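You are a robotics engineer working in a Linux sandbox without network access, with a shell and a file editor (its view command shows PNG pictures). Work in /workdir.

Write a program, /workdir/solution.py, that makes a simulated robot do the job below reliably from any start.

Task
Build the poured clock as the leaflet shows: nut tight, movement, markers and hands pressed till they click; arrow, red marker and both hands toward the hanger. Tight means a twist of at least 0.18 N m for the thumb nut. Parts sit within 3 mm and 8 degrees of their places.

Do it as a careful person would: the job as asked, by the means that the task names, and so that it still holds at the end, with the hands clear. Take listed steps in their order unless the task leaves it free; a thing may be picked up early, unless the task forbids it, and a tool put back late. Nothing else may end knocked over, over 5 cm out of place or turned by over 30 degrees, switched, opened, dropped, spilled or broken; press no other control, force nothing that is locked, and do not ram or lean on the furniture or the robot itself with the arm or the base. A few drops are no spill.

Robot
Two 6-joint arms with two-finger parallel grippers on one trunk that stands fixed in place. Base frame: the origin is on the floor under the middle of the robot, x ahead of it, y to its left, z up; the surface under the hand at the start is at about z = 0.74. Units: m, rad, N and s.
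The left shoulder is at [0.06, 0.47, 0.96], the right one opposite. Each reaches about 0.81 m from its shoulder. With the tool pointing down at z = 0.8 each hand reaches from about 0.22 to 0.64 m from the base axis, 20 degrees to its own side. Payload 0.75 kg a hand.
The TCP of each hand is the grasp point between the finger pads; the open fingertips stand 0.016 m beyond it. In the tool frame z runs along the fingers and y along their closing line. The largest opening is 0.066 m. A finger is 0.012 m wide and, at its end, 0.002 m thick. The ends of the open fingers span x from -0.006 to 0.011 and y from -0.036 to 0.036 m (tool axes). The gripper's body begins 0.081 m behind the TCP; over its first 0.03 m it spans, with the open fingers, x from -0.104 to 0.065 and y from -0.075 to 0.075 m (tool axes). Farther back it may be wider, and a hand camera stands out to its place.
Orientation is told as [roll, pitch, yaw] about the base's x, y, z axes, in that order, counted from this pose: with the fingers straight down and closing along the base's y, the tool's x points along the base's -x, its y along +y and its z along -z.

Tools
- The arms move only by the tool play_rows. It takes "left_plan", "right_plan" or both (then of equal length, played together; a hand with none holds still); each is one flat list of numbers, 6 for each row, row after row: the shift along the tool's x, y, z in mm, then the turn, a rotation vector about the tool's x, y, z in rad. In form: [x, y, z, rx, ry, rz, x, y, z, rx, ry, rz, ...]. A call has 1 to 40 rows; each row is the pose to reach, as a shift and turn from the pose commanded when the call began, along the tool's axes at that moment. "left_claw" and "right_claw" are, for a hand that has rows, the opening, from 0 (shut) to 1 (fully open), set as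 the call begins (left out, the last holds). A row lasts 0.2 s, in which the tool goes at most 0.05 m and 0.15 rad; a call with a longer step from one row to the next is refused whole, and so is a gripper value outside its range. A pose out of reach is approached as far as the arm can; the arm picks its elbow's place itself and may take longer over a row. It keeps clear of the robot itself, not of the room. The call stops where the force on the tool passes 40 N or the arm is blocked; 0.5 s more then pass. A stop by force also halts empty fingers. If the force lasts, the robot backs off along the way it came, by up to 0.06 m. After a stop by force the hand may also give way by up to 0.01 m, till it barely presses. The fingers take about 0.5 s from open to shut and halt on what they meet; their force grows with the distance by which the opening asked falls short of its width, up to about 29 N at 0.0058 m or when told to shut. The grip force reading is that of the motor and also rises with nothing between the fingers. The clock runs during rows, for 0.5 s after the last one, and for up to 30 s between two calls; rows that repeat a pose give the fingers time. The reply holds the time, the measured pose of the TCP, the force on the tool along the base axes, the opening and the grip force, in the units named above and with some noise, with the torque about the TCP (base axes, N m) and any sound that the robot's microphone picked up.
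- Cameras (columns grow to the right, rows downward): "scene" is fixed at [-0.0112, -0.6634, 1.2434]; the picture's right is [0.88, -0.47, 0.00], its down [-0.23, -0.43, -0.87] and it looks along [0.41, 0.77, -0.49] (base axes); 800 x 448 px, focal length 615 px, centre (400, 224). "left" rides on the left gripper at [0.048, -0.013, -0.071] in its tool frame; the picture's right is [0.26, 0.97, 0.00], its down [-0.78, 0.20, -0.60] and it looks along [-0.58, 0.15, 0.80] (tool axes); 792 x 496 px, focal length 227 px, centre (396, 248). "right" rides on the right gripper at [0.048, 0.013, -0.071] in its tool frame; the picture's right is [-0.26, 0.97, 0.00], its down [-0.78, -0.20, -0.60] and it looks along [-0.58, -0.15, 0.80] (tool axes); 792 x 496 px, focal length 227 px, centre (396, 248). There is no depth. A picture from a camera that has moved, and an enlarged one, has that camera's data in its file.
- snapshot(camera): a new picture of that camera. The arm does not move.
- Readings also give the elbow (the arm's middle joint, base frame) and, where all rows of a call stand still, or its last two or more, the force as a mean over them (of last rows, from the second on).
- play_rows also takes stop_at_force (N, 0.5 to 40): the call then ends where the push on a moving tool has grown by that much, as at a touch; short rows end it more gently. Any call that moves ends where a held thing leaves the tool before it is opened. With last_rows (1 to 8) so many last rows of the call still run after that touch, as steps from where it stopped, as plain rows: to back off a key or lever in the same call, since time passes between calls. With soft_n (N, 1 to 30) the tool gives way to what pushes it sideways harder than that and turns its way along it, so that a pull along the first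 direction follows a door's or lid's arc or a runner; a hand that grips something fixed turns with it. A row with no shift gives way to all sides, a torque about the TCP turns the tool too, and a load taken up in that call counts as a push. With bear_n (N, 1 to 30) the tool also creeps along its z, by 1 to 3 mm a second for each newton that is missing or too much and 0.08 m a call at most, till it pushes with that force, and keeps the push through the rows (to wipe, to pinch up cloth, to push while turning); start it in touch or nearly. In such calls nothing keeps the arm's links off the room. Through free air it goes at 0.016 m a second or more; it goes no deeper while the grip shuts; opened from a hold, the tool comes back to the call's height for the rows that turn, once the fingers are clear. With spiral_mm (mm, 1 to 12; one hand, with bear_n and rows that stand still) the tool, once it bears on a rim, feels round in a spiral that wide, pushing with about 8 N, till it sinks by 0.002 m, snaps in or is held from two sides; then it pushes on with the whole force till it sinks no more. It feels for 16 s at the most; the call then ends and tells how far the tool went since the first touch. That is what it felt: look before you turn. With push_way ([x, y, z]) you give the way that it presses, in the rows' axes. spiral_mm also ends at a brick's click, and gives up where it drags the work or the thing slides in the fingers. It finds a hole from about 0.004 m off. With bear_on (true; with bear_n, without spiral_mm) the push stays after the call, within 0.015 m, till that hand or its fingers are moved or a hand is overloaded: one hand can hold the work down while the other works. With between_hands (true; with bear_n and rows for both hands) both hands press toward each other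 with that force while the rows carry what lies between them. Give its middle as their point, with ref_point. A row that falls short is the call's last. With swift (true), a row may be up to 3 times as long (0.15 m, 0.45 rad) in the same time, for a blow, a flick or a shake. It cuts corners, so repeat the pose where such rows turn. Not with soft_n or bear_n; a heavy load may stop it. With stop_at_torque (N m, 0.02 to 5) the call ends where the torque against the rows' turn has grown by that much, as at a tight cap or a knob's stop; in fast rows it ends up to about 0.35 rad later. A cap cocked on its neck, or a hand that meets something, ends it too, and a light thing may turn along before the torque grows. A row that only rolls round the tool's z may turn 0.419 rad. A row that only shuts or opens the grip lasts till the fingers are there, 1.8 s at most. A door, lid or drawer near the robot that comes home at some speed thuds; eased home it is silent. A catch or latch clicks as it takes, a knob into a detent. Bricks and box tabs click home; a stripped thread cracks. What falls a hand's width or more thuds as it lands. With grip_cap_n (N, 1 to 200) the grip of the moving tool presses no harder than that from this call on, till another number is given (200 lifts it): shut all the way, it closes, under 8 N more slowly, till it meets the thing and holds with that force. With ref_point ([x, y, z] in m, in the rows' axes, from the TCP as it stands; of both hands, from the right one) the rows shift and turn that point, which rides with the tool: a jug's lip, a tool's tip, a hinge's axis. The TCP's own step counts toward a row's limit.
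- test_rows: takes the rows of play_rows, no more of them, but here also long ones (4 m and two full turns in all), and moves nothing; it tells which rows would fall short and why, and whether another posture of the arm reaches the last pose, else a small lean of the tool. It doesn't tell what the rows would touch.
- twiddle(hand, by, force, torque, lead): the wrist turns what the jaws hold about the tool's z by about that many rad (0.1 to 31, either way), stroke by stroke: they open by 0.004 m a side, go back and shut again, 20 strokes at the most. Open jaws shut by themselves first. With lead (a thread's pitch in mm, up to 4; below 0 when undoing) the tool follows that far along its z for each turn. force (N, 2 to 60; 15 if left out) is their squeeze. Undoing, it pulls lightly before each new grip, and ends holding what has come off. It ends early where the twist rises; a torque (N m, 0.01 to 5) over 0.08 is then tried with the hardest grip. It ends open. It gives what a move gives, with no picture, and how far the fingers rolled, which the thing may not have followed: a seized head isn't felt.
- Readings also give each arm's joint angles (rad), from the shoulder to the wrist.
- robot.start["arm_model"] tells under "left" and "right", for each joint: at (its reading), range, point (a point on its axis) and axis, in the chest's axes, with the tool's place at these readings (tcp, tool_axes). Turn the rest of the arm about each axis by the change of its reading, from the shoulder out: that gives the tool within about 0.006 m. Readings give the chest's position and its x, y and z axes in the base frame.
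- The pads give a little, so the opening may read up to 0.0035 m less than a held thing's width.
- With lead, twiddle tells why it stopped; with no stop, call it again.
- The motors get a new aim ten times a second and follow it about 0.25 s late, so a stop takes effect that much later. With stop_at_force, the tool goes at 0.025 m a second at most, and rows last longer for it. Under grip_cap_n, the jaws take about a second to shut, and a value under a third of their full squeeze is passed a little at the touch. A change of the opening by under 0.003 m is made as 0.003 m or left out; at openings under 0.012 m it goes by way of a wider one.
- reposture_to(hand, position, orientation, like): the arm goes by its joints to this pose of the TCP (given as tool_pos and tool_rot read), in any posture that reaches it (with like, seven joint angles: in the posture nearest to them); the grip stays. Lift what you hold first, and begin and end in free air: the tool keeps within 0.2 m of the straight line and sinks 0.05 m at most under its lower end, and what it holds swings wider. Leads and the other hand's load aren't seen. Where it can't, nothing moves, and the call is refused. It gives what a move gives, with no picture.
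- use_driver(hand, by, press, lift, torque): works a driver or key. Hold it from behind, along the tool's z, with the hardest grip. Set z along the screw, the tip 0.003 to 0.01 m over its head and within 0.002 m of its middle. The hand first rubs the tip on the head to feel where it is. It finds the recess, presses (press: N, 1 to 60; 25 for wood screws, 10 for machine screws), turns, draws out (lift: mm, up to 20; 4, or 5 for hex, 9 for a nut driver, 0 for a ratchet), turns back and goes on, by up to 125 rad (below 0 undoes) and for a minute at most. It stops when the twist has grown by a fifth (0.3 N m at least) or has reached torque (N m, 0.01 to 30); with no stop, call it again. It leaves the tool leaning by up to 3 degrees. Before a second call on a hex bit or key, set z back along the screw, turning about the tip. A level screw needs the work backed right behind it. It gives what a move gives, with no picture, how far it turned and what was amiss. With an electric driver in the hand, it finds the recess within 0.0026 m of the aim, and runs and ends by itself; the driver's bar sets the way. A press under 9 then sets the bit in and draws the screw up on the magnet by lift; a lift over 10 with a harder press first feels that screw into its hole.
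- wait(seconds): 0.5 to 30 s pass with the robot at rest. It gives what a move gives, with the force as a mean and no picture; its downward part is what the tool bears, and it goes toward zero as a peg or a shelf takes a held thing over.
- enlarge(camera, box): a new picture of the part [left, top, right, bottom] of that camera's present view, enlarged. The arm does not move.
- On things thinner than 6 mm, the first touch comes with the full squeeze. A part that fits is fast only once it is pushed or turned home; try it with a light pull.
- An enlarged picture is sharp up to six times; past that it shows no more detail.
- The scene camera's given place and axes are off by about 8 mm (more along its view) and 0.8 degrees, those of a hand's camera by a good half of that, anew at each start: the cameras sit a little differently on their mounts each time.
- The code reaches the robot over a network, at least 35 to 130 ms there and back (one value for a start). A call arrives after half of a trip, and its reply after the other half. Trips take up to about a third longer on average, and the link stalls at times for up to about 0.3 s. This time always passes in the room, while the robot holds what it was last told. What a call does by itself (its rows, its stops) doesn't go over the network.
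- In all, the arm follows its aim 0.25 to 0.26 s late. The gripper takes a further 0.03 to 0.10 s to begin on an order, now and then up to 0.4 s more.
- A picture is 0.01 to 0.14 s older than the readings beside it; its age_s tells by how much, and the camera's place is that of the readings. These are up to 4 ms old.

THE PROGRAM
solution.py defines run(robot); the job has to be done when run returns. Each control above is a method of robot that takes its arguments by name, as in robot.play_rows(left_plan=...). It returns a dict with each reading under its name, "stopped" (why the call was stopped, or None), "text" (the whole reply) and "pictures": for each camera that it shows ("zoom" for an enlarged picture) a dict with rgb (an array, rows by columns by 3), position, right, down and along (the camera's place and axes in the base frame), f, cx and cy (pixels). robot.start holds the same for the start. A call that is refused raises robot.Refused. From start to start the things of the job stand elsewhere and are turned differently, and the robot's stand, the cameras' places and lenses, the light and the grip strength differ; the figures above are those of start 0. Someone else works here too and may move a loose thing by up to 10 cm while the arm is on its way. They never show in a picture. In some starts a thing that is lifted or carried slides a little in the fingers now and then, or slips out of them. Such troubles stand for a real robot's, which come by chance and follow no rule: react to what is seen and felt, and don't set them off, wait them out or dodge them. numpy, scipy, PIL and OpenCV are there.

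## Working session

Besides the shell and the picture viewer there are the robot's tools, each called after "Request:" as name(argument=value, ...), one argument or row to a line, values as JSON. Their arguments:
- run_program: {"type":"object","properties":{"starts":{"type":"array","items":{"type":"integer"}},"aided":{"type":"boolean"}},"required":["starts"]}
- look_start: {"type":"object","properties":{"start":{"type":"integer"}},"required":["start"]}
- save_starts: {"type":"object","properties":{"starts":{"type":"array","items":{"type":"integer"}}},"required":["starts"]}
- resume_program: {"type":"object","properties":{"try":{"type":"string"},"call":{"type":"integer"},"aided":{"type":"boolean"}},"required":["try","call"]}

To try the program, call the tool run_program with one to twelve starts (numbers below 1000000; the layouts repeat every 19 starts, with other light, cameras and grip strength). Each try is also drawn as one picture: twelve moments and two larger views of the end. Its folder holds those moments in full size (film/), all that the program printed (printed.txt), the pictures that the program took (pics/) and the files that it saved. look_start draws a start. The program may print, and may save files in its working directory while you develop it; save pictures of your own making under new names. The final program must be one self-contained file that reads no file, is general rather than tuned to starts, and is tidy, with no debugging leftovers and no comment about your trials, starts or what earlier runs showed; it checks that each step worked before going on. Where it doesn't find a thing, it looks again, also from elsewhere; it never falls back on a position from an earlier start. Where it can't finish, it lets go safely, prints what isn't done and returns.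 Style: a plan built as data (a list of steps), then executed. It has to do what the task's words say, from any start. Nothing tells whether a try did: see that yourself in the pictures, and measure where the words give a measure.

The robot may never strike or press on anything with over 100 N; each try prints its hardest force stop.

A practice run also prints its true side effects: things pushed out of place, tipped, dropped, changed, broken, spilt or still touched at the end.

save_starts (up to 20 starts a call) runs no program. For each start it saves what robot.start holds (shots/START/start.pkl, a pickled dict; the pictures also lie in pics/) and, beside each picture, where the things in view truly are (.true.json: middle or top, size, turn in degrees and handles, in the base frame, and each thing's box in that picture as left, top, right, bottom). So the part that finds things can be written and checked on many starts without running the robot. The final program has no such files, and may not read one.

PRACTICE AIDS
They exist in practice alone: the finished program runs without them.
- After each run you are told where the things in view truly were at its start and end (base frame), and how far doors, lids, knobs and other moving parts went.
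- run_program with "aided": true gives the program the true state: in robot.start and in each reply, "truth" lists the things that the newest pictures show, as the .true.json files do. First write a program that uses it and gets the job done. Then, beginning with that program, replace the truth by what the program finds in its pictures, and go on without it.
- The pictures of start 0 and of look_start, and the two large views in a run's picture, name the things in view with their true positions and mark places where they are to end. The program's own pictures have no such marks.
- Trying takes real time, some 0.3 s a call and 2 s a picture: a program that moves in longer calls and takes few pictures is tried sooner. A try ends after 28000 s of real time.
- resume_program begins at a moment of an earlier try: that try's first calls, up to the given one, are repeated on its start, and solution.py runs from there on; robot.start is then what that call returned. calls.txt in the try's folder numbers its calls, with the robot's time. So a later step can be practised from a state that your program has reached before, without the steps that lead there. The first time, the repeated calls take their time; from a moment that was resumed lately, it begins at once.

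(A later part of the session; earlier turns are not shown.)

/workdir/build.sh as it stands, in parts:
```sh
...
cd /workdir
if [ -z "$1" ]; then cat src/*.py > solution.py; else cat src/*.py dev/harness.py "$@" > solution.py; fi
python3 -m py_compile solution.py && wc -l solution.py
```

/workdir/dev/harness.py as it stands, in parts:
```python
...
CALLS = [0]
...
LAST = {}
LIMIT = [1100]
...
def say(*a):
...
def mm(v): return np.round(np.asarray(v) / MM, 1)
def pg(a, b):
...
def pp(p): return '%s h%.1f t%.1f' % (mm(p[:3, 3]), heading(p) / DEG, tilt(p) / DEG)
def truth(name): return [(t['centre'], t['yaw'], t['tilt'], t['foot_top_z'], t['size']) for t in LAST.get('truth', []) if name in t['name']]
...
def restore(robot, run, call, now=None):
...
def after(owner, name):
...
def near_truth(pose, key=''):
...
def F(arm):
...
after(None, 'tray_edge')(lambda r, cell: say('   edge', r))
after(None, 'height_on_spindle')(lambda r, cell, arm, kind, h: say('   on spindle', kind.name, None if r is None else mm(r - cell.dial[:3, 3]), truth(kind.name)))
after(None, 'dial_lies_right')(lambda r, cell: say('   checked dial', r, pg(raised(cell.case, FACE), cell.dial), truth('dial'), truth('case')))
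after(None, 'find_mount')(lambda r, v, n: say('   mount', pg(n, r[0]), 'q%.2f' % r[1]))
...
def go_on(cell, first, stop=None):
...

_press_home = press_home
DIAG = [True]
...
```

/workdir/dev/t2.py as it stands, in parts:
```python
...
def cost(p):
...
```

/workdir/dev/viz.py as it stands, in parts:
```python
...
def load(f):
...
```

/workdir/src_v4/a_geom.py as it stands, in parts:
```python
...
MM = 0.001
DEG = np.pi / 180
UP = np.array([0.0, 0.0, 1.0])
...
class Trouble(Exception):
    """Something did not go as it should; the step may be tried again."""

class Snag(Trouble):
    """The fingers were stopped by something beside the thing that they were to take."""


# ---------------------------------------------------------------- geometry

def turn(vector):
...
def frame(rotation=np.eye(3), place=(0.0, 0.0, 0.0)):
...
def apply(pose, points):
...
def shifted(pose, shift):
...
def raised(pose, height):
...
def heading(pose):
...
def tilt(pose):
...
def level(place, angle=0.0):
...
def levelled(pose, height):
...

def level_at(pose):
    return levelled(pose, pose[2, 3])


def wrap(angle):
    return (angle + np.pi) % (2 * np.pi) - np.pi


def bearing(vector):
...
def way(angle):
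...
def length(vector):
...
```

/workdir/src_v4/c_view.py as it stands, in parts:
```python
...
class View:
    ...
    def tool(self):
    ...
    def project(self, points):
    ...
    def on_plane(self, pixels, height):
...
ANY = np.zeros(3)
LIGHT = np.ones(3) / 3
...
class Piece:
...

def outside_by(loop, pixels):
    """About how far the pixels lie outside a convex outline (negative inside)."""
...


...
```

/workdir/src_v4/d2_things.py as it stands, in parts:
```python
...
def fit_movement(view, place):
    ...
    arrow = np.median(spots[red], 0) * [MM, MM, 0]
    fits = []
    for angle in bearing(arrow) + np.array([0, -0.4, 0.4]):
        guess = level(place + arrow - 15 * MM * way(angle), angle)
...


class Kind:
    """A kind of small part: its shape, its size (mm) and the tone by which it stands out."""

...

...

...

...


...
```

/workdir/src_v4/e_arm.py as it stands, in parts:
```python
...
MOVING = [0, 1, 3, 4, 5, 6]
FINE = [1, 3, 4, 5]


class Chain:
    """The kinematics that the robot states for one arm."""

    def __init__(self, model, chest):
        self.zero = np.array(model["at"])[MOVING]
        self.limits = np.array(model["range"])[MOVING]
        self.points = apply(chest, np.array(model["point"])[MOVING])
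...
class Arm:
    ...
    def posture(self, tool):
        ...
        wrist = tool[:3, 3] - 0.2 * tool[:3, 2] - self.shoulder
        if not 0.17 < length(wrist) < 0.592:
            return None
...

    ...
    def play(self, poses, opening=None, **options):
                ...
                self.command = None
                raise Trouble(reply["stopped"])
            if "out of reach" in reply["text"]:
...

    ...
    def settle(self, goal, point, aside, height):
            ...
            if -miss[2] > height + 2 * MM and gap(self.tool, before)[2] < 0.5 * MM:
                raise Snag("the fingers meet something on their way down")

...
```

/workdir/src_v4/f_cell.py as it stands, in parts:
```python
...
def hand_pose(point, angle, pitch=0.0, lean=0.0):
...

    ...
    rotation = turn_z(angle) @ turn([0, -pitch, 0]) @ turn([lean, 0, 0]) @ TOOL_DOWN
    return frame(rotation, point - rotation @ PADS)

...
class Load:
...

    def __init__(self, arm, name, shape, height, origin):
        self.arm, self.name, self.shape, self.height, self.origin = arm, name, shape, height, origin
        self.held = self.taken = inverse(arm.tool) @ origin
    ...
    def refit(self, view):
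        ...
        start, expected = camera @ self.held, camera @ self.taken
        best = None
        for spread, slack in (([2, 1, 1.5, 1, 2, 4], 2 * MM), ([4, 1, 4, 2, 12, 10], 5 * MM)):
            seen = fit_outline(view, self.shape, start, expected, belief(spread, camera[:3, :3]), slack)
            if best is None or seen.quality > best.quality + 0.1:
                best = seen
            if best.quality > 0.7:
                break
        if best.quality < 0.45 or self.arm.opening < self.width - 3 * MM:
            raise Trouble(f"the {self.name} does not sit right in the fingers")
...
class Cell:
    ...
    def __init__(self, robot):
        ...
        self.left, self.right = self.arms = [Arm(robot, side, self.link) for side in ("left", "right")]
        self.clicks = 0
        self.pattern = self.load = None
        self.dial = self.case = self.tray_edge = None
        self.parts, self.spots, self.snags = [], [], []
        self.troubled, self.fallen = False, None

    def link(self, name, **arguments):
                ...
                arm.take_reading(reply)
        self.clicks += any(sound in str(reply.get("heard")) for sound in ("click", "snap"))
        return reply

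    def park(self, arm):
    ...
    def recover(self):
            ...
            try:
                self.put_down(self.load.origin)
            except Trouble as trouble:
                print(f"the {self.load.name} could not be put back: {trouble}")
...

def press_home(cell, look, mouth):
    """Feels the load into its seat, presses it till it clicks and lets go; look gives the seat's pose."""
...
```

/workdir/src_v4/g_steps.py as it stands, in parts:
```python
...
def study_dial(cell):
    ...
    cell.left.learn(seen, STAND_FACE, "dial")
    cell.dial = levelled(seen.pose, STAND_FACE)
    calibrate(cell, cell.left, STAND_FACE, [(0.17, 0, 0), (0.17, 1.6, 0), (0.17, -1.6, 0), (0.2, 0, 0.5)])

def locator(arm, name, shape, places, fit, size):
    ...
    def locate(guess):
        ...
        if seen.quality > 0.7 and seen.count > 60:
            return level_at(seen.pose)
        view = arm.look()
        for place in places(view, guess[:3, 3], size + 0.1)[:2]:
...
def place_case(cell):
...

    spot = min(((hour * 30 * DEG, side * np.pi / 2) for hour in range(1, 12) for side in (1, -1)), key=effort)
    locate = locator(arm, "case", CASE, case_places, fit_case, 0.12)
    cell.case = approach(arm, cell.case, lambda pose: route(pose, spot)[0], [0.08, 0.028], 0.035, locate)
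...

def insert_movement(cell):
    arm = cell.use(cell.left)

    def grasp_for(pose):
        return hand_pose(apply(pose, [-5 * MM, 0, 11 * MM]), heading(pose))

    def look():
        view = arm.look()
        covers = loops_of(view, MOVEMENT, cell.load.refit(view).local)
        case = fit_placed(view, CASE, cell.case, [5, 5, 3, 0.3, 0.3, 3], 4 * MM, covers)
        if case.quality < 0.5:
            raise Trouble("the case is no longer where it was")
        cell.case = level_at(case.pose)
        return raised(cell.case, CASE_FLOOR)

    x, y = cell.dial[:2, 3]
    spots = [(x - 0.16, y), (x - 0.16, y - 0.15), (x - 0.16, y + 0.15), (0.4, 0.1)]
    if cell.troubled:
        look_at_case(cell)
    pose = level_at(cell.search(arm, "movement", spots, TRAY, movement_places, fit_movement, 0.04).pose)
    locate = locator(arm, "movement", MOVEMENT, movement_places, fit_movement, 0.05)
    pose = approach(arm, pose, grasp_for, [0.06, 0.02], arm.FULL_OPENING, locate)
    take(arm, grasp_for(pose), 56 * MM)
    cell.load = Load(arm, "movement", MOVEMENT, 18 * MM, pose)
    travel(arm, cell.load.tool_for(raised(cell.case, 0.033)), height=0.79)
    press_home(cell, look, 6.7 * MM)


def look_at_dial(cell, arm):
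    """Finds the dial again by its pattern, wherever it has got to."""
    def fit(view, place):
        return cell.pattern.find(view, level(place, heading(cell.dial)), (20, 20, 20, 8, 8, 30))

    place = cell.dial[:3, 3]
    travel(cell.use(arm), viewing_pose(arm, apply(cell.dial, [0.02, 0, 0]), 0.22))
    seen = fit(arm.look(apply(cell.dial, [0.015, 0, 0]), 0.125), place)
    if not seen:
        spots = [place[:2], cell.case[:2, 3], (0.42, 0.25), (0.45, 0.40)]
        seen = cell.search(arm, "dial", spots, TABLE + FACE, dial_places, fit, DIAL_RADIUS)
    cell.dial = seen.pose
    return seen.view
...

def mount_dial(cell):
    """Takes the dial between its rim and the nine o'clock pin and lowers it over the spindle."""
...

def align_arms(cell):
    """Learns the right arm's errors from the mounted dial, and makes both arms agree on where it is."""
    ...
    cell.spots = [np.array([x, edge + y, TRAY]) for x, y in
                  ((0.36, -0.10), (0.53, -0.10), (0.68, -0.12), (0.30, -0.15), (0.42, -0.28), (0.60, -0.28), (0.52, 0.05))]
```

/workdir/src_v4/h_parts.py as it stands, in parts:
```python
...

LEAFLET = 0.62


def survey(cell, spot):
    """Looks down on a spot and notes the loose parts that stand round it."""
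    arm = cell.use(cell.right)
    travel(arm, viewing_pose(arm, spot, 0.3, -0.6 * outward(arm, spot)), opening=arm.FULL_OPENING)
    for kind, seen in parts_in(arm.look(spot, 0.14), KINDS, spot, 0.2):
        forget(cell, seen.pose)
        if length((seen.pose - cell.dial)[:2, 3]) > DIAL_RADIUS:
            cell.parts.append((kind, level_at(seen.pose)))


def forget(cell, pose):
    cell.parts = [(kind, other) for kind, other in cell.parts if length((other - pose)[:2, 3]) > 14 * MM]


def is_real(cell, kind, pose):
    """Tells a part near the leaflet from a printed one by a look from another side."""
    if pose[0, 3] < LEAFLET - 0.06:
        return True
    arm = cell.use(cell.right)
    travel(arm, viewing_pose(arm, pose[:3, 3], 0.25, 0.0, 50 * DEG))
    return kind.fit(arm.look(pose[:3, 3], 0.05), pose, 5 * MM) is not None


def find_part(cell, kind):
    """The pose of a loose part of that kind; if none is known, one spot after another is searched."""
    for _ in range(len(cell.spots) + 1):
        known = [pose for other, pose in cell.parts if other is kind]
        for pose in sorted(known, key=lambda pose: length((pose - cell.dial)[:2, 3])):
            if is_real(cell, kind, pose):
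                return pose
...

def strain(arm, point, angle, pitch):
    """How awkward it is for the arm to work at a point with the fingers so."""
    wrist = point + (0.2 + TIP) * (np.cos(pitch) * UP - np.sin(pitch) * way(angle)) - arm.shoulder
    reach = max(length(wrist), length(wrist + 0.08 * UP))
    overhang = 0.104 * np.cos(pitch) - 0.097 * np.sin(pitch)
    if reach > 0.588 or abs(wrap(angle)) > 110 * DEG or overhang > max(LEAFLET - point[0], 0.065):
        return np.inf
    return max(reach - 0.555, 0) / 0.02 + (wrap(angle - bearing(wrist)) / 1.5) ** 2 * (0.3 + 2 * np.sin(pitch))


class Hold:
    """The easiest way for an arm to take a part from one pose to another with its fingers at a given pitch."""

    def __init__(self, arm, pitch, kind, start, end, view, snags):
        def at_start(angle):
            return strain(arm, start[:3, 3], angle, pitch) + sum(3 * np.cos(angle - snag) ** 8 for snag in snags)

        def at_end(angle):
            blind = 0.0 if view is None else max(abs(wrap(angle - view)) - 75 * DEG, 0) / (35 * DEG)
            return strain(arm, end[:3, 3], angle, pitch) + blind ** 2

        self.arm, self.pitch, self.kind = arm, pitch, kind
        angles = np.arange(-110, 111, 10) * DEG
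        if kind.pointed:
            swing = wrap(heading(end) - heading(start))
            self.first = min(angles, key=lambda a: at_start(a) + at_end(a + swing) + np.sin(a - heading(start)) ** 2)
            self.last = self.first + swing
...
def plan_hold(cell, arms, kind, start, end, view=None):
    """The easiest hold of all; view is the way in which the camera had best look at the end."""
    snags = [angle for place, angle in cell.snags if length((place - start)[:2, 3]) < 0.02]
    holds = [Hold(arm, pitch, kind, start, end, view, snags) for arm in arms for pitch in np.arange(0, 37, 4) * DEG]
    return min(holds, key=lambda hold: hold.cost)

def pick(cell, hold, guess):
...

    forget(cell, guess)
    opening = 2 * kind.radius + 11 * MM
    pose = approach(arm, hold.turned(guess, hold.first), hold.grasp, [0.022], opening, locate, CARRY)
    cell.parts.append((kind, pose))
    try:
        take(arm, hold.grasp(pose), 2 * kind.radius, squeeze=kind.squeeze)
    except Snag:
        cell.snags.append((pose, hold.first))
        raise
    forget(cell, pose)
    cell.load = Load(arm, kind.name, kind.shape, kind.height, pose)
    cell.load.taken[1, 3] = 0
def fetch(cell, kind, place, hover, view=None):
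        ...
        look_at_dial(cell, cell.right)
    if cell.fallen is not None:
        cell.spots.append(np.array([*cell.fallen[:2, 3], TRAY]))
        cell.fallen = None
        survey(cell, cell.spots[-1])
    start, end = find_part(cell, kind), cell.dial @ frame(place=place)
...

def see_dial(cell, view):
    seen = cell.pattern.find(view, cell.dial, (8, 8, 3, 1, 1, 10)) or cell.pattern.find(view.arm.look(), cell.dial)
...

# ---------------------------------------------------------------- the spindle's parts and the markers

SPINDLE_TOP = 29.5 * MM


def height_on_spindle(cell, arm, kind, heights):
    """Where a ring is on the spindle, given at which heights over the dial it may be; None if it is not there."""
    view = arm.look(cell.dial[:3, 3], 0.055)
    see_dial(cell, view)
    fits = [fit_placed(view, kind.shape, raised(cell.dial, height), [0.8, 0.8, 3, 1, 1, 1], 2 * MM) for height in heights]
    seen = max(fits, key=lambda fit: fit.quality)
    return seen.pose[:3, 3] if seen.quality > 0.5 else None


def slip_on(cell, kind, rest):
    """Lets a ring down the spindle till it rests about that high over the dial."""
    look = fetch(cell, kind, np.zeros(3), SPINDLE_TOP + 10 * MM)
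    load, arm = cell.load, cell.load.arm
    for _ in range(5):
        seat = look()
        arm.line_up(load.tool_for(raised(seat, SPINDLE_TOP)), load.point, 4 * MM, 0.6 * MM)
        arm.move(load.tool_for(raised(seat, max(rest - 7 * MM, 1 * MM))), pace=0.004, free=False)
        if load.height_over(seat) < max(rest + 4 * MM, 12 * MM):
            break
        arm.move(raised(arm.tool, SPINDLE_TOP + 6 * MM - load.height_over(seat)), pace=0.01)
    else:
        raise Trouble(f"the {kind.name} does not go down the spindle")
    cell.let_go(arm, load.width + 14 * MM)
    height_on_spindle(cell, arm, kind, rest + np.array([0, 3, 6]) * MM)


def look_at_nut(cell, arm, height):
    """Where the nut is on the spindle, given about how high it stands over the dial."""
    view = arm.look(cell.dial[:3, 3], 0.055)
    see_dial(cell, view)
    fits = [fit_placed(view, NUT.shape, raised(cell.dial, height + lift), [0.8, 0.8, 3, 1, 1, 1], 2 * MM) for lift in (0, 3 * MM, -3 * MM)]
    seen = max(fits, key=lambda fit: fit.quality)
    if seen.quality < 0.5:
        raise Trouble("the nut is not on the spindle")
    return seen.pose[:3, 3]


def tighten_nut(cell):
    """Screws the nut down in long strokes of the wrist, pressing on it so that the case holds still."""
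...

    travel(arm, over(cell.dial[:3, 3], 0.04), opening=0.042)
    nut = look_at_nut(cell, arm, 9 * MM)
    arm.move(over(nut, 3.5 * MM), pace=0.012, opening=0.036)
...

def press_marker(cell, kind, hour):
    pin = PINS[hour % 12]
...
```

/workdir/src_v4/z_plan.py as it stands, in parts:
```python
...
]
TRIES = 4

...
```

View /workdir/pics/m.png

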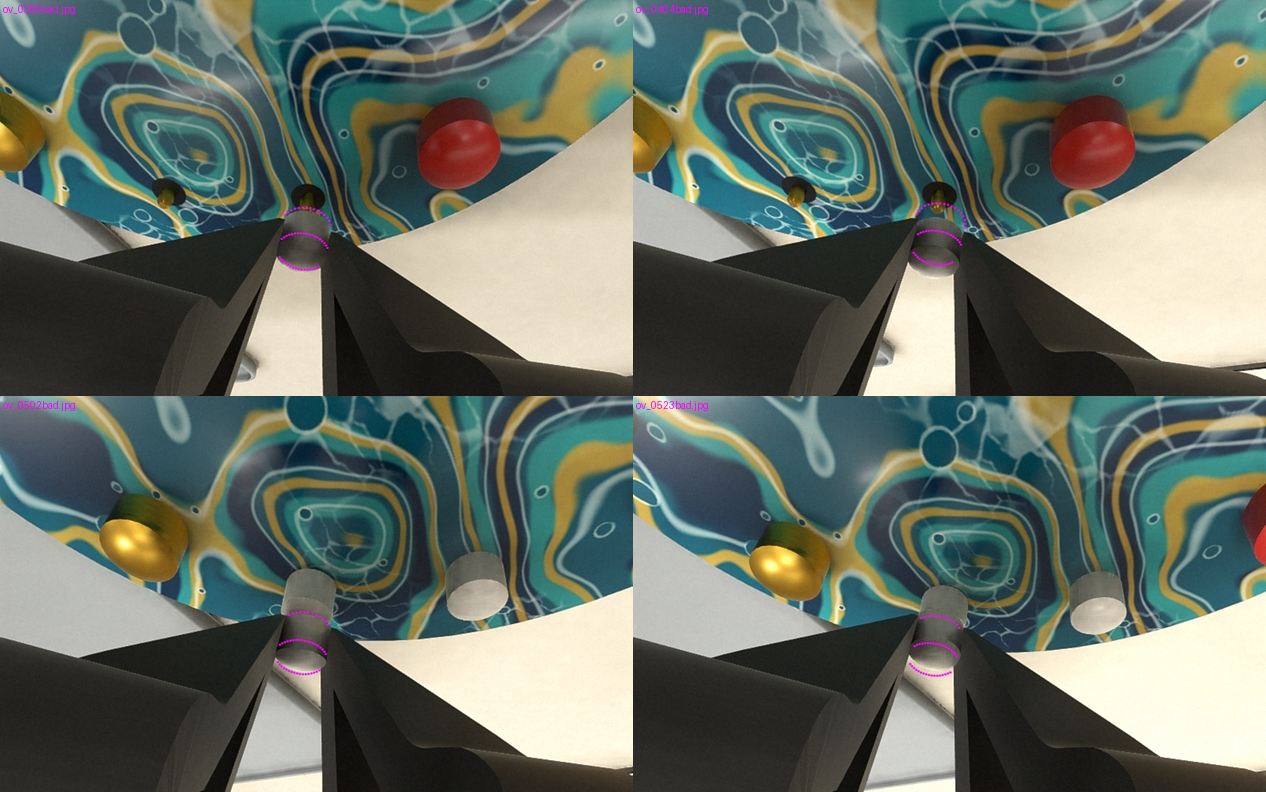

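```bash
cd /workdir
python3 - <<'EOF'
import re
def sub(path, old, new, count=1):
    s = open(path).read()
    assert s.count(old) >= 1, (path, old)
    open(path, 'w').write(s.replace(old, new, count))

sub('src/a_geom.py', '''class Snag(Trouble):
    """The fingers were stopped by something beside the thing that they were to take."""


''', '')
sub('src/a_geom.py', '''def level_at(pose):
    return levelled(pose, pose[2, 3])
''', '''def level_at(pose):
    return levelled(pose, pose[2, 3])


def resting(pose):
    """A thing that seems nearly level is taken to stand flat."""
    return level_at(pose) if tilt(pose) < 4 * DEG else pose
''')
sub('src/e_arm.py', 'raise Snag(', 'raise Trouble(')
sub('src/c_view.py', '''def outside_by(loop, pixels):''', '''def shaded(shape):
    """A shape whose white pieces need not be lighter than what is round them, as in the hand's shadow."""
    return [Piece(piece.corners / MM, ANY, piece.solid, piece.marks, piece.keep) if piece.tone is LIGHT else piece for piece in shape]


def outside_by(loop, pixels):''')

f = 'src/f_cell.py'
sub(f, 'arm, name, shape, height, origin\n        self.held', 'arm, name, shaded(shape), height, origin\n        self.held')
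sub(f, '''        best = None
        for spread, slack in (([2, 1, 1.5, 1, 2, 4], 2 * MM), ([4, 1, 4, 2, 12, 10], 5 * MM)):
            seen = fit_outline(view, self.shape, start, expected, belief(spread, camera[:3, :3]), slack)
            if best is None or seen.quality > best.quality + 0.1:
                best = seen
            if best.quality > 0.7:
                break
''', '''        firm, slid = belief([2, 1, 1.5, 1, 2, 4], camera[:3, :3]), belief([4, 1, 4, 2, 12, 10], camera[:3, :3])
        best = None
        for prior, shift in ((firm, 0), (firm, 2.5), (firm, -2.5), (slid, 0), (slid, 2), (slid, -2), (slid, 5), (slid, -5)):
            seen = fit_outline(view, self.shape, shifted(start, [0, shift * MM, 0]), expected, prior, 2 * MM)
            if best is None or seen.quality > best.quality + 0.08:
                best = seen
            if best.quality > 0.75:
                break
''')
sub(f, '''        self.clicks = 0
        self.pattern = self.load = None
        self.dial = self.case = self.tray_edge = None
        self.parts, self.spots, self.snags = [], [], []
        self.troubled, self.fallen = False, None
''', '''        self.snaps = self.pops = self.fast = 0
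        self.pattern = self.load = None
        self.dial = self.case = self.stand = self.tray_edge = None
        self.parts, self.spots = [], []
        self.troubled, self.fallen, self.tried = False, None, []
''')
sub(f, '''        self.clicks += any(sound in str(reply.get("heard")) for sound in ("click", "snap"))
        return reply
''', '''        heard = str(reply.get("heard"))
        self.snaps += heard.count("snap") + heard.count("click")
        self.pops += heard.count("pop")
        return reply

    @property
    def clicked(self):
        """Whether one more part is fast than before this step; a pop means that one has come loose again."""
        return self.snaps - self.pops > self.fast

    def confirm_click(self, name):
        if not self.clicked:
            raise Trouble(f"the {name} does not click home")
        self.fast = self.snaps = self.snaps - self.pops
        self.pops = 0

    def choose(self, name, grasps, cost):
        """The cheapest way to take a thing; those that were tried in this step count as dearer."""
        best = min(grasps, key=lambda grasp: cost(grasp) + 1.5 * self.tried.count(grasp))
        if cost(best) == np.inf:
            raise Trouble(f"the {name} is out of reach")
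        self.tried.append(best)
        return best
''')
s = open(f).read()
i = s.index('def press_home(')
s = s[:i] + '''def set_in(cell, look, mouth):
    """Feels the load into its seat, at more and more distance from where it seems to be; look gives the seat's pose."""
    for attempt in range(16):
        aside = 0.4 * MM * np.sqrt(max(attempt - 2, 0)) * way(2.4 * attempt)
        if feel_in(cell.load, look(), mouth, aside) or cell.clicked:
            return
    raise Trouble(f"the {cell.load.name} does not find its seat")


def press(cell, arm, point, *forces):
    """Presses with a point of the tool, harder and harder, till something clicks."""
    snaps = cell.snaps
    for force in forces:
        if cell.snaps == snaps and not cell.clicked:
            arm.push(point, 0.3 * force, 0.65 * force, force, force, 0.5 * force, 0)


def press_on(cell, arm, top, opening):
    """Presses on a top with the fingertips, turned as they are."""
    corner = PADS + [np.clip(-0.04 * arm.tool[2, 0], -5 * MM, 5 * MM), 0, 0]
    goal = shifted(arm.tool, top - apply(arm.tool, corner))
    arm.move(raised(goal, 7 * MM), pace=0.012, opening=opening)
    arm.line_up(goal, corner, 4 * MM, 1.2 * MM)
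    arm.lower(goal, corner, 4 * MM)
    press(cell, arm, corner, 22, 30, 38)
    arm.move(raised(arm.tool, 0.03), pace=0.02)
'''
open(f, 'w').write(s)

g = 'src/g_steps.py'
sub(g, '''    cell.dial = levelled(seen.pose, STAND_FACE)
''', '''    cell.dial = cell.stand = levelled(seen.pose, STAND_FACE)
''')
sub(g, '''            return level_at(seen.pose)
        view = arm.look()''', '''            return resting(seen.pose)
        view = arm.look()''')
sub(g, '''                return level_at(seen.pose)
        raise Trouble(f"the {name} is no''', '''                return resting(seen.pose)
        raise Trouble(f"the {name} is no''')
sub(g, '''    spot = min(((hour * 30 * DEG, side * np.pi / 2) for hour in range(1, 12) for side in (1, -1)), key=effort)
''', '''    spot = cell.choose("case", [(hour * 30 * DEG, side * np.pi / 2) for hour in range(1, 12) for side in (1, -1)], effort)
''')
s = open(g).read()
i, j = s.index('def insert_movement('), s.index('def look_at_dial(')
s = s[:i] + '''def insert_movement(cell):
    """Takes the movement by two sides, feels it into the case's cradle and presses it home."""
    arm = cell.use(cell.left)

    def grasp_for(pose, quarter):
        return pose @ hand_pose([-5 * MM, 0, 11 * MM], quarter * np.pi / 2)

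    def effort(quarter):
        reached = all(arm.posture(grasp_for(place, quarter)) is not None for place in (pose, raised(pose, 0.06), cell.case))
        return abs(quarter) if reached else np.inf

    def look():
        view = arm.look()
        covers = loops_of(view, MOVEMENT, cell.load.refit(view).local)
        case = fit_placed(view, CASE, cell.case, [5, 5, 3, 0.3, 0.3, 3], 4 * MM, covers)
        if case.quality < 0.5:
            raise Trouble("the case is no longer where it was")
        cell.case = level_at(case.pose)
        return raised(cell.case, CASE_FLOOR)

    if not cell.clicked:
        x, y = cell.dial[:2, 3]
        spots = [(x - 0.16, y), (x - 0.16, y - 0.15), (x - 0.16, y + 0.15), cell.case[:2, 3], (0.45, 0.2)]
        if cell.troubled:
            look_at_case(cell)
        pose = resting(cell.search(arm, "movement", spots, TRAY, movement_places, fit_movement, 0.04).pose)
        quarter = cell.choose("movement", [0, 1, -1, 2], effort)
        locate = locator(arm, "movement", MOVEMENT, movement_places, fit_movement, 0.05)
        pose = approach(arm, pose, lambda pose: grasp_for(pose, quarter), [0.06, 0.02], arm.FULL_OPENING, locate)
        take(arm, grasp_for(pose, quarter), 56 * MM)
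        cell.load = load = Load(arm, "movement", MOVEMENT, 18 * MM, pose)
        past_dial = length(np.linspace(pose[:2, 3], cell.case[:2, 3]) - cell.dial[:2, 3]).min() < 0.135
        travel(arm, load.tool_for(raised(cell.case, 0.033)), height=TRAVEL if past_dial or tilt(pose) else 0.79)
        set_in(cell, look, 6.7 * MM)
        press(cell, arm, load.point, 20, 28)
        top = load.pose[:3, 3] + load.height * UP
        cell.let_go(arm, arm.FULL_OPENING)
        if not cell.clicked:
            press_on(cell, arm, top, 0.03)
    cell.confirm_click("movement")


''' + s[j:]
i, j = s.index('def mount_dial('), s.index('def align_arms(')
s = s[:i] + '''def dial_grasp(hour):
    """The hand's pose on the dial with one finger on the rim and the other behind a pin."""
    side = bearing(PINS[hour % 12])
    return hand_pose(87.7 * MM * way(side) - 1.6 * MM * UP, side - np.pi / 2, lean=-18 * DEG)


def dial_effort(cell, arm, hour):
    """How awkward a grasp of the dial is; the outer finger needs room below the rim."""
    grasp = dial_grasp(hour)
    if any(arm.posture(place @ grasp) is None for place in (cell.dial, raised(cell.dial, 0.05), raised(cell.case, FACE + 0.02))):
        return np.inf
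    finger = apply(cell.dial, PINS[hour % 12] * 1.35 - 8 * MM * UP)
    tops = [top for thing, radius, top in ((cell.stand, 0.055, STAND_FACE - 6 * MM), (cell.case, 0.088, TABLE + CASE_RIM))
            if length(finger[:2] - thing[:2, 3]) < radius]
    return max(max([TRAY, *tops]) + 4 * MM - finger[2], 0) / (2 * MM) + 0.6 * abs(hour - 9.2)


def slanting(seat, side):
    """The dial's way down the spindle. Drawn toward its lowered side, its hole slides over the spindle's steps."""
    def at(height, pull):
        slant = min(np.arctan((height - 3 * MM) / (75 * MM)), 10 * DEG) * np.cross(UP, side)
        return seat @ frame(turn(slant), height * UP + pull * side)

    return [at(27 * MM, 1 * MM), *(at(height * MM, 4.5 * MM) for height in (24, 16, 12, 8))]


def mount_dial(cell):
    """Takes the dial between its rim and a pin and lowers it over the spindle."""
    arm = cell.use(cell.left)

    def find(guess, *spread):
        seen = cell.pattern.find(arm.look(), guess, *spread)
        if not seen:
            raise Trouble("the dial is not where it should be")
        cell.dial = seen.pose
        return seen

    def carry(*places, **options):
        arm.move(*map(load.tool_for, places), **options)
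        load.held = find(load.pose, (5, 5, 5, 5, 5, 5)).in_hand

    if cell.troubled and dial_lies_right(cell):
        return
    hour = cell.choose("dial", range(7, 14), lambda hour: dial_effort(cell, arm, hour))
    grasp, side = dial_grasp(hour), PINS[hour % 12] / PIN_CIRCLE
    start = approach(arm, cell.dial, lambda pose: pose @ grasp, [0.05, 0.016], 0.036, lambda guess: find(guess).pose)
    take(arm, start @ grasp, 26 * MM)
    cell.load = load = Load(arm, "dial", DIAL, 0.0, start)
    seat = raised(cell.case, FACE)
    lifted = raised(start, 0.035)
    carry(lifted, levelled(start, max(lifted[2, 3], seat[2, 3] + 0.052)), pace=0.015)
    carry(raised(seat, 0.052), pace=0.03)
    for _ in range(4):
        arm.move(load.tool_for(raised(seat, 0.040)), pace=0.01)
        arm.line_up(load.tool_for(raised(seat, 0.030)), load.point, 8 * MM, 0.7 * MM)
        arm.lower(load.tool_for(raised(seat, 0.030)), load.point, 2 * MM)
        carry(*slanting(seat, side), pace=0.004, free=False)
        seat = shifted(seat, (load.pose - seat)[:3, 3] * [1, 1, 0])
        if load.height_over(seat) < 11.5 * MM:
            break
        carry(raised(seat, 0.04), pace=0.01)
    else:
        raise Trouble("the dial does not go over the spindle")
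    carry(raised(seat, 4 * MM), raised(seat, -2 * MM), pace=0.003, free=False)
    cell.let_go(arm, 0.04, 0.05)
    if not dial_lies_right(cell):
        raise Trouble("the dial does not lie right on the case")


''' + s[j:]
open(g, 'w').write(s)
EOF
```

```text
(no output)
```

```bash
cd /workdir && python3 - <<'EOF'
def sub(path, old, new, count=1):
    s = open(path).read()
    assert s.count(old) >= 1, (path, old)
    open(path, 'w').write(s.replace(old, new, count))
g = 'src/g_steps.py'
s = open(g).read()
i, j = s.index('def dial_grasp('), s.index('def align_arms(')
s = s[:i] + '''def dial_grasp(hour):
    """The hand's pose on the dial with one finger on the rim and the other behind a pin."""
    side, hand = bearing(PINS[hour]), 1 if hour >= 6 else -1
    return hand_pose(87.7 * MM * way(side) - 1.6 * MM * UP, side - hand * np.pi / 2, lean=-hand * 18 * DEG)


def dial_effort(cell, hour):
    """How awkward it is to take the dial by a pin back to its stand; the outer finger needs room below the rim."""
    places = [cell.dial, raised(cell.dial, 0.05), levelled(cell.dial, 0.825), raised(cell.stand, 0.03)]
    if any(cell.left.posture(place @ dial_grasp(hour)) is None for place in places):
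        return np.inf
    finger = apply(cell.dial, PINS[hour] * 1.35 - 8 * MM * UP)
    tops = [top for thing, radius, top in ((cell.stand, 0.055, STAND_FACE - 6 * MM), (cell.case, 0.088, TABLE + CASE_RIM))
            if length(finger[:2] - thing[:2, 3]) < radius]
    return max(max([TRAY, *tops]) + 4 * MM - finger[2], 0) / (2 * MM) + 0.3 * abs(hour - 9)


def see_dial(cell, view, spread=(8, 8, 3, 1, 1, 10)):
    seen = cell.pattern.find(view, cell.dial, spread) or cell.pattern.find(view.arm.look(), cell.dial)
    if not seen:
        raise Trouble("the dial is not to be seen")
    cell.dial = seen.pose
    return seen


def carry_dial(cell, *places, **options):
    """Moves the held dial and measures anew how it sits in the fingers."""
    load = cell.load
    load.arm.move(*map(load.tool_for, places), **options)
    cell.dial = load.pose
    load.held = see_dial(cell, load.arm.look(), (5, 5, 5, 5, 5, 5)).in_hand


def lift_dial(cell, hour):
    arm, grasp = cell.left, dial_grasp(hour)
    start = approach(arm, cell.dial, lambda pose: pose @ grasp, [0.05, 0.016], 0.036,
                     lambda guess: see_dial(cell, arm.look(), (20, 20, 8, 3, 3, 20)).pose)
    take(arm, start @ grasp, 26 * MM)
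    if on_stand(start):
        cell.stand = start
    cell.load = Load(arm, "dial", DIAL, 0.0, start)
    cell.load.origin = cell.stand
    carry_dial(cell, raised(start, 0.03), levelled(start, max(start[2, 3] + 0.035, 0.826)), pace=0.015)


def on_stand(dial):
    return tilt(dial) < 2 * DEG and abs(dial[2, 3] - STAND_FACE) < 6 * MM


def slanting(seat):
    """The dial's way down the spindle. Drawn toward its lowered side, its hole slides over the spindle's steps."""
    def at(height, pull):
        slant = min(np.arctan((height - 3 * MM) / (75 * MM)), 10 * DEG)
        return seat @ frame(turn([-slant, 0, 0]), [0, pull, height])

    return [at(27 * MM, 1 * MM), *(at(height * MM, 4.5 * MM) for height in (24, 16, 12, 8))]


def thread_dial(cell):
    """Brings the held dial's hole over the spindle and down past its steps."""
    load, seat = cell.load, raised(cell.case, FACE)
    for attempt in range(4):
        aim = shifted(seat, 2 * MM * min(attempt, 1) * way(2.1 * attempt))
        carry_dial(cell, raised(aim, 0.045), pace=0.012 if attempt else 0.03)
        goal = load.tool_for(raised(aim, 0.030))
        load.arm.line_up(goal, load.point, 10 * MM, 0.7 * MM)
        load.arm.lower(goal, load.point, 4 * MM)
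        carry_dial(cell)
        if load.height_over(seat) < 28.5 * MM:
            carry_dial(cell, *slanting(aim), pace=0.004, free=False)
            seat = shifted(seat, (load.pose - seat)[:3, 3] * [1, 1, 0])
            if load.height_over(seat) < 11.5 * MM:
                return seat
    raise Trouble("the dial does not go over the spindle")


def mount_dial(cell):
    """Takes the dial by its nine o'clock pin and lays it on the case; a fallen dial first goes back on its stand."""
    arm = cell.use(cell.left)
    if cell.troubled:
        if dial_lies_right(cell):
            return
        if not on_stand(cell.dial):
            lift_dial(cell, cell.choose("dial", range(3, 12), lambda hour: dial_effort(cell, hour)))
            cell.put_down(cell.stand)
            cell.dial = cell.stand
        look_at_case(cell)
    travel(arm, raised(cell.case, FACE + 0.045) @ dial_grasp(9), opening=arm.FULL_OPENING)
    cell.case = level_at(locator(arm, "case", CASE_OUTSIDE, case_places, fit_case, 0.12)(cell.case))
    lift_dial(cell, 9)
    seat = thread_dial(cell)
    carry_dial(cell, raised(seat, 4 * MM), raised(seat, -2 * MM), pace=0.003, free=False)
    cell.let_go(arm, 0.04, 0.05)
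    if not dial_lies_right(cell):
        raise Trouble("the dial does not lie right on the case")


''' + s[j:]
s = s.replace('''    load.arm.move(*map(load.tool_for, places), **options)
    cell.dial''', '''    if places:
        load.arm.move(*map(load.tool_for, places), **options)
    cell.dial''')
s = s.replace('''(0.42, -0.28), (0.60, -0.28), (0.52, 0.05))]''', '''(0.42, -0.28), (0.60, -0.28), (0.52, 0.05), (0.35, 0.1))]''')
open(g, 'w').write(s)

e = 'src/e_arm.py'
sub(e, '''FINE = [1, 3, 4, 5]
''', '''FINE = [1, 3, 4, 5]
GRIPPER_BODY = block((-104, 65), (-75, 75), (-81, -111)) * MM


def near_trunk(tool):
    """By how much the gripper's body comes too near to the robot's own platform."""
    corners = apply(tool, GRIPPER_BODY)
    return max(np.minimum(0.15 - corners[:, 0], 0.9 - corners[:, 2]).max(), 0.0)
''')
sub(e, "if not 0.17 < length(wrist) < 0.592:", "if not 0.17 < length(wrist) < 0.592 or near_trunk(tool):")

h = 'src/h_parts.py'
s = open(h).read()
i, j = s.index('def survey('), s.index('def forget(')
s = s[:i] + '''def survey(cell, spot):
    """Looks down on a spot and notes the loose parts that stand round it, on the table or on the dial."""
    for arm in (cell.right, cell.left):
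        try:
            pose = viewing_pose(arm, spot, 0.3, -0.6 * outward(arm, spot))
            break
        except Trouble:
            continue
    else:
        return
    travel(cell.use(arm), pose, opening=arm.FULL_OPENING)
    view, middle = arm.look(spot, 0.14), cell.dial[:3, 3]
    found = [(kind, seen) for kind, seen in parts_in(view, KINDS, spot, 0.2) if length(seen.pose[:2, 3] - middle[:2]) > CASE_RADIUS]
    if length(spot[:2] - middle[:2]) < 0.2 and cell.troubled:
        mounts = apply(cell.dial, [np.zeros(3), *PINS])
        found = [(kind, seen) for kind, seen in found if not hides(cell.dial, view, seen.pose[:3, 3])]
        found += [(kind, seen) for kind, seen in parts_in(view, KINDS, middle, 0.11)
                  if length(seen.pose[:2, 3] - middle[:2]) < DIAL_RADIUS and length(mounts[:, :2] - seen.pose[:2, 3]).min() > 6 * MM]
    for kind, seen in found:
        forget(cell, seen.pose)
        cell.parts.append((kind, level_at(seen.pose)))


def hides(dial, view, point):
    """Whether a point on the table is behind the dial, so that what is seen there stands on the dial."""
    return length(view.on_plane(view.project(point), dial[2, 3]) - dial[:3, 3]) < DIAL_RADIUS


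''' + s[j:]
s = s.replace('''    found = [(kind, seen) for kind, seen in parts_in(view, KINDS, spot, 0.2) if length(seen.pose[:2, 3] - middle[:2]) > CASE_RADIUS]
''', '''    found = [(kind, seen) for kind, seen in parts_in(view, KINDS, spot, 0.2) if not hides(cell.dial, view, seen.pose[:3, 3])]
''').replace('''        found = [(kind, seen) for kind, seen in found if not hides(cell.dial, view, seen.pose[:3, 3])]
''', '')
s = s.replace('''    travel(arm, viewing_pose(arm, pose[:3, 3], 0.25, 0.0, 50 * DEG))
    return kind.fit''', '''    try:
        travel(arm, viewing_pose(arm, pose[:3, 3], 0.25, 0.0, 50 * DEG))
    except Trouble:
        return False
    return kind.fit''')
i, j = s.index('def strain('), s.index('class Hold:')
s = s[:i] + '''def strain(arm, point, angle, pitch):
    """How awkward it is for the arm to work at a point with the fingers so."""
    tool = hand_pose(point, angle, pitch)
    wrist = tool[:3, 3] - 0.2 * tool[:3, 2] - arm.shoulder
    reach = max(length(wrist), length(wrist + 0.08 * UP))
    overhang = 0.104 * np.cos(pitch) - 0.097 * np.sin(pitch)
    if reach > 0.588 or abs(wrap(angle)) > 110 * DEG or overhang > max(LEAFLET - point[0], 0.065):
        return np.inf
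    slope = np.arcsin(wrist[2] / length(wrist)) - np.arccos(length(wrist) / 0.606)
    bend = np.arccos((np.cos(slope) * way(bearing(wrist)) + np.sin(slope) * UP) @ tool[:3, 2])
    return (max(reach - 0.555, 0) / 0.02 + (max(0.55 - bend, 0) / 0.12) ** 2 + near_trunk(shifted(tool, [-0.01, 0, 0])) / 0.02
            + (wrap(angle - bearing(wrist)) / 1.5) ** 2 * (0.3 + 2 * np.sin(pitch)))


def retry_cost(cell, arm, angle):
    """Ways of turning the fingers that were tried in this step count as dearer."""
    return sum(2 * np.cos(angle - other) ** 8 for side, other in cell.tried if side == arm.side)


''' + s[j:]
s = s.replace('def __init__(self, arm, pitch, kind, start, end, view, snags):', 'def __init__(self, cell, arm, pitch, kind, start, end, view):')
s = s.replace('sum(3 * np.cos(angle - snag) ** 8 for snag in snags)', 'retry_cost(cell, arm, angle)')
s = s.replace('''        angles = np.arange(-110, 111, 10) * DEG
''', '').replace('min(angles,', 'min(ANGLES,')
s = s.replace('''LEAFLET = 0.62
''', '''LEAFLET = 0.62
ANGLES = np.arange(-110, 111, 10) * DEG
PITCHES = np.arange(0, 37, 4) * DEG
''')
s = s.replace('''    snags = [angle for place, angle in cell.snags if length((place - start)[:2, 3]) < 0.02]
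    holds = [Hold(arm, pitch, kind, start, end, view, snags) for arm in arms for pitch in np.arange(0, 37, 4) * DEG]
    return min(holds, key=lambda hold: hold.cost)''', '''    return min((Hold(cell, arm, pitch, kind, start, end, view) for arm in arms for pitch in PITCHES), key=lambda hold: hold.cost)''')
s = s.replace('''    forget(cell, guess)
    opening = 2 * kind.radius + 11 * MM
    pose = approach(arm, hold.turned(guess, hold.first), hold.grasp, [0.022], opening, locate, CARRY)
    cell.parts.append((kind, pose))
    try:
        take(arm, hold.grasp(pose), 2 * kind.radius, squeeze=kind.squeeze)
    except Snag:
        cell.snags.append((pose, hold.first))
        raise
    forget(cell, pose)
''', '''    forget(cell, guess)
    cell.fallen = guess
    cell.tried.append((arm.side, hold.first))
    pose = approach(arm, hold.turned(guess, hold.first), hold.grasp, [0.022], 2 * kind.radius + 11 * MM, locate, CARRY)
    take(arm, hold.grasp(pose), 2 * kind.radius, squeeze=kind.squeeze)
''')
s = s.replace('''    if cell.troubled:
        look_at_dial(cell, cell.right)
    if cell.fallen is not None:
        cell.spots.append(np.array([*cell.fallen[:2, 3], TRAY]))
        cell.fallen = None
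        survey''', '''    if cell.fallen is not None:
        cell.spots.append(np.array([*cell.fallen[:2, 3], TRAY]))
        survey''')
i = s.index('def see_dial(')
j = s.index('def tighten_nut(')
s = s[:i] + '''# ---------------------------------------------------------------- the spindle's parts and the markers

SPINDLE_TOP = 29.5 * MM
NUT_TOP = 12.8 * MM
CENTRE = np.zeros(3)


def come_over(cell, place):
    """Brings a hand over a place on the dial and looks at it; a hand that is there already stays as it is."""
    def effort(arm, angle, pitch):
        return strain(arm, point, angle, pitch) + (pitch / (22 * DEG)) ** 2 + retry_cost(cell, arm, angle)

    for _ in range(3):
        point = apply(cell.dial, place)
        arm = min(cell.arms, key=lambda arm: length(apply(arm.tool, PADS) - point))
        if length((apply(arm.tool, PADS) - point)[:2]) > 15 * MM or apply(arm.tool, PADS)[2] > TRAVEL - 0.01:
            arm, angle, pitch = min(((a, b, c) for a in cell.arms for b in ANGLES for c in PITCHES), key=lambda pose: effort(*pose))
            travel(cell.use(arm), hand_pose([*point[:2], CARRY], angle, pitch), height=CARRY, opening=0.04)
        view = arm.look(point, 0.055)
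        see_dial(cell, view)
        if length(apply(cell.dial, place) - point) < 10 * MM:
            return view
    raise Trouble("the clock does not stay in its place")


def spot_part(cell, view, kind, place, lifts=(0,)):
    """Where a part is that sits at a place on the dial, or about so much (mm) higher; None if it is not there."""
    seats = [cell.dial @ frame(place=place + lift * MM * UP) for lift in lifts]
    fits = [fit_placed(view, shaded(kind.shape), seat, [0.8, 0.8, 3, 1, 1, 4], 2 * MM) for seat in seats]
    seen = max(fits, key=lambda fit: fit.quality)
    return seen.pose if seen.quality > 0.5 and kind.colour_fits(seen) else None


def is_mounted(cell, kind, place, lifts):
    """After some trouble, finds the clock again and tells whether the part got to its place all the same."""
    if not cell.troubled:
        return False
    look_at_dial(cell, cell.left)
    return spot_part(cell, come_over(cell, place), kind, place, lifts) is not None


def slip_on(cell, kind, rest):
    """Lets a ring down the spindle till it rests about that high over the dial."""
    place, lifts = rest * UP, (0, 3, 7, 11, 15)
    if not is_mounted(cell, kind, place, lifts):
        look = fetch(cell, kind, CENTRE, SPINDLE_TOP + 10 * MM)
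        load, arm = cell.load, cell.load.arm
        for _ in range(5):
            seat = look()
            goal = load.tool_for(raised(seat, SPINDLE_TOP))
            arm.line_up(goal, load.point, 4 * MM, 0.6 * MM)
            arm.lower(goal, load.point, 3 * MM)
            arm.move(load.tool_for(raised(seat, max(rest - 7 * MM, 1 * MM))), pace=0.004, free=False)
            if load.height_over(seat) < max(rest + 4 * MM, 12 * MM):
                break
            arm.move(raised(arm.tool, SPINDLE_TOP + 6 * MM - load.height_over(seat)), pace=0.01)
        else:
            raise Trouble(f"the {kind.name} does not go down the spindle")
        cell.let_go(arm, load.width + 14 * MM)
    for _ in range(3):
        view = come_over(cell, place)
        ring = spot_part(cell, view, kind, place, lifts)
        if ring is None:
            raise Trouble(f"the {kind.name} is not on the spindle")
        if ring[2, 3] - cell.dial[2, 3] < rest + 2.5 * MM:
            return
        press_on(cell, view.arm, ring[:3, 3] + kind.height * UP, 16 * MM, 6)
    raise Trouble(f"the {kind.name} hangs on the spindle")


def look_at_nut(cell, arm, height):
    """Where the nut is on the spindle, given about how high it stands over the dial."""
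    view = arm.look(cell.dial[:3, 3], 0.055)
    see_dial(cell, view)
    nut = spot_part(cell, view, NUT, height * UP, (0, 3, -3))
    if nut is None:
        raise Trouble("the nut is not on the spindle")
    return nut[:3, 3]


''' + s[j:]
s = s.replace('''    travel(arm, over(cell.dial[:3, 3], 0.04), opening=0.042)
''', '''    if cell.troubled:
        look_at_dial(cell, arm)
    travel(arm, over(cell.dial[:3, 3], 0.04), opening=0.042)
''')
i = s.index('def press_marker(')
s = s[:i] + '''def press_in(cell, kind, place, mouth, hover, view=None):
    """Sets a part on its pin or shaft, lets go and presses on it till it clicks."""
    if not cell.clicked and not is_mounted(cell, kind, place, (0, 3)):
        set_in(cell, fetch(cell, kind, place, hover, view), mouth)
        load = cell.load
        if kind.pointed:
            press(cell, load.arm, load.point, 20, 28)
        cell.let_go(load.arm, load.width + 14 * MM, 0.03)
    for attempt in range(4):
        if cell.clicked:
            break
        if cell.pops and attempt % 2 and not kind.pointed:
            press_on(cell, come_over(cell, CENTRE).arm, apply(cell.dial, NUT_TOP * UP), 15 * MM, 22, 30, 38)
            continue
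        view = come_over(cell, place)
        part = spot_part(cell, view, kind, place, (0, 3))
        if part is None:
            cell.fallen = cell.dial @ frame(place=place)
            raise Trouble(f"the {kind.name} is not in its place")
        press_on(cell, view.arm, part[:3, 3] + (kind.height + 1 * MM) * UP, 9 * MM if kind is HOUR_HAND else 3 * MM, 22, 30, 38)
    cell.confirm_click(kind.name)


def press_marker(cell, kind, hour):
    pin = PINS[hour % 12]
    press_in(cell, kind, pin, 6 * MM, 13 * MM, heading(cell.dial) + bearing(pin))


def press_hand(cell, kind, seat, mouth):
    press_in(cell, kind, seat * UP, mouth, SPINDLE_TOP + 8 * MM - seat)
'''
open(h, 'w').write(s)
f = 'src/f_cell.py'
sub(f, 'def press_on(cell, arm, top, opening):', 'def press_on(cell, arm, top, opening, *forces):')
sub(f, 'press(cell, arm, corner, 22, 30, 38)', 'press(cell, arm, corner, *forces)')
sub(g, 'press_on(cell, arm, top, 0.03)', 'press_on(cell, arm, top, 0.03, 22, 30, 38)')
sub(f, '''            try:
                self.put_down(self.load.origin)''', '''            try:
                self.fallen = self.load.origin
                self.put_down(self.load.origin)''')
sub(f, "return frame(rotation, point - rotation @ PADS)", "return frame(rotation, np.asarray(point) - rotation @ PADS)")
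sub('src/z_plan.py', "    cell.fallen = None\n", "    cell.fallen, cell.tried = None, []\n")
sub('src/z_plan.py', "TRIES = 4", "TRIES = 6")

d = 'src/d2_things.py'
s = open(d).read()
i, j = s.index('    fits = []\n    for angle in bearing(arrow)'), s.index('class Kind:')
s = s[:i] + '''    for spread, slants in (([5, 5, 4, 1, 1, 20], [np.zeros(3)]), ([9, 9, 12, 10, 10, 20], [0.3 * way(k * np.pi / 3) for k in range(6)])):
        fits = []
        for angle in bearing(arrow) + np.array([0, -0.4, 0.4]):
            for slant in slants:
                guess = frame(turn(slant), place + arrow + length(slant) * 0.03 * UP) @ level(-15 * MM * way(angle), angle)
                seen = fit_placed(view, MOVEMENT[:2], guess, spread, 8 * MM)
                fits.append(fit_placed(view, MOVEMENT, seen.pose, np.array(spread) * [0.6, 0.6, 0.7, 1, 1, 0.25], 1.5 * MM))
        seen = max(fits, key=lambda fit: fit.quality)
        if seen.quality > 0.6 and seen.count > 70:
            return seen
    return None


''' + s[j:]
open(d, 'w').write(s)
EOF
grep -n "fallen" src/*.py | cut -c1-150
```

```text
src/f_cell.py:94:        self.troubled, self.fallen, self.tried = False, None, []
src/f_cell.py:140:        for x, y in spots if self.fallen is None else [self.fallen[:2, 3], *spots]:
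src/f_cell.py:173:            self.fallen = self.load.pose
src/f_cell.py:176:                self.fallen = self.load.origin
src/g_steps.py:274:    """Takes the dial by its nine o'clock pin and lays it on the case; a fallen dial first goes back on its stand."""
src/h_parts.py:134:    cell.fallen = guess
src/h_parts.py:144:    if cell.fallen is not None:
src/h_parts.py:145:        cell.spots.append(np.array([*cell.fallen[:2, 3], TRAY]))
src/h_parts.py:324:            cell.fallen = cell.dial @ frame(place=place)
src/z_plan.py:25:    cell.fallen, cell.tried = None, []
```

```bash
cd /workdir && df -h . | tail -1; du -sh runs; sed -i 's/\.fallen/.last_seen/g' src/*.py && python3 - <<'EOF'
def sub(path, old, new, count=1):
    s = open(path).read()
    assert s.count(old) >= 1, (path, old)
    open(path, 'w').write(s.replace(old, new, count))
h = 'src/h_parts.py'
sub(h, '''        cell.spots.append(np.array([*cell.last_seen[:2, 3], TRAY]))
        survey(cell, cell.spots[-1])
''', '''        spot = np.array([*cell.last_seen[:2, 3], TRAY])
        cell.spots = [other for other in cell.spots if length(other - spot) > 0.03] + [spot]
        survey(cell, spot)
''')
sub(h, '''            travel(cell.use(arm), hand_pose([*point[:2], CARRY]''', '''            cell.tried.append((arm.side, angle))
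            travel(cell.use(arm), hand_pose([*point[:2], CARRY]''')
H = 'dev/harness.py'
s = open(H).read()
s = s[:s.index('_press_home = press_home')]
s = s.replace('''after(None, 'height_on_spindle')(lambda r, cell, arm, kind, h: say('   on spindle', kind.name, None if r is None else mm(r - cell.dial[:3, 3]), truth(kind.name)))
''', '')
s += '''
def dump(tag, view, **k):
    d = dict(jpg=cv2.imencode('.jpg', view.rgb, [cv2.IMWRITE_JPEG_QUALITY, 96])[1], focal=view.focal, centre=view.centre, opening=view.opening, mount=view.arm.mount, tool=view.tool, **k)
    pickle.dump(d, open('dump_%s_%04d.pkl' % (tag, CALLS[0]), 'wb'))
_spot = spot_part
def spot_part(cell, view, kind, place, lifts=(0,)):
    r = _spot(cell, view, kind, place, lifts); seat = cell.dial @ frame(place=place)
    q = max(fit_placed(view, shaded(kind.shape), raised(seat, l * MM), [0.8, 0.8, 3, 1, 1, 4], 2 * MM).quality for l in lifts)
    say('   spot', kind.name, None if r is None else pg(seat, r), 'q%.2f' % q, near_truth(seat, kind.name.split()[-1]))
    if kind is not NUT or r is None: dump('spot', view, dial=cell.dial, kind=kind.name, place=place)
    return r
_refit2 = Load.refit
def _dump_refit(self, view):
    if self.name != 'movement': dump('refit', view, held=self.held, taken=self.taken, kind=self.name, dial=LAST['cell'].dial)
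    return _refit2(self, view)
Load.refit = _dump_refit
_press_on = press_on
def press_on(cell, arm, top, opening, *forces):
    say('    PRESS ON', arm.side, 'pitch %.0f' % (np.arccos(-arm.tool[2, 2]) / DEG), mm(top)); LAST['top'] = top
    _press_on(cell, arm, top, opening, *forces); LAST['top'] = None
def _rel2(what, arm, point):
    if LAST.get('top') is not None: say('      %-8s' % what, mm(apply(arm.tool, point) - LAST['top']), F(arm))
after(Arm, 'lower')(lambda r, arm, g, p, b: _rel2('lower', arm, p))
after(Arm, 'push')(lambda r, arm, p, *f, **k: _rel2('push %.0f' % max(f), arm, p))
after(Cell, 'choose')(lambda r, cell, name, *a: say('   chose', name, r))
after(None, 'carry_dial')(lambda r, cell, *a, **k: say('      dial to seat', pg(raised(cell.case, FACE), cell.dial)))

DROPS = {}
_move = Arm.move
def _dev_move(self, *goals, **k):
    cell = LAST.get('cell'); load = cell and cell.load
    if load and load.arm is self and DROPS.get(load.name) and length((goals[-1] - self.tool)[:2, 3]) > 0.08:
        path = self.path_through(goals, k.get('pace', 0.04)); share = DROPS[load.name].pop(0)
        start = self.tool; far = np.array([length((self.tool_at(q) - start)[:2, 3]) for q in path])
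        n = max(int(np.searchsorted(far, share * far[-1])), 1)
        self.follow(path[:n]); say('   INJECTED DROP', load.name, share, pp(load.pose))
        self.follow(path[n:n + 2] or path[-1:], opening=load.width + 0.012); self.grip(0)
        raise Trouble('injected drop')
    return _move(self, *goals, **k)
Arm.move = _dev_move
'''
open(H, 'w').write(s)
EOF
cat > dev/x.py <<'EOF'
def experiment(robot):
    LIMIT[0] = 1200
    cell = restore(robot, '031_start24', 213)
    cell.snaps = cell.pops = cell.fast = 0; cell.tried = []; cell.last_seen = None; cell.stand = cell.dial
    go_on(cell, 9)
EOF
./build.sh dev/x.py
```

```text
/dev/vda        252G  3.4G   78G   5% /
1.9G	runs
2260 solution.py
```

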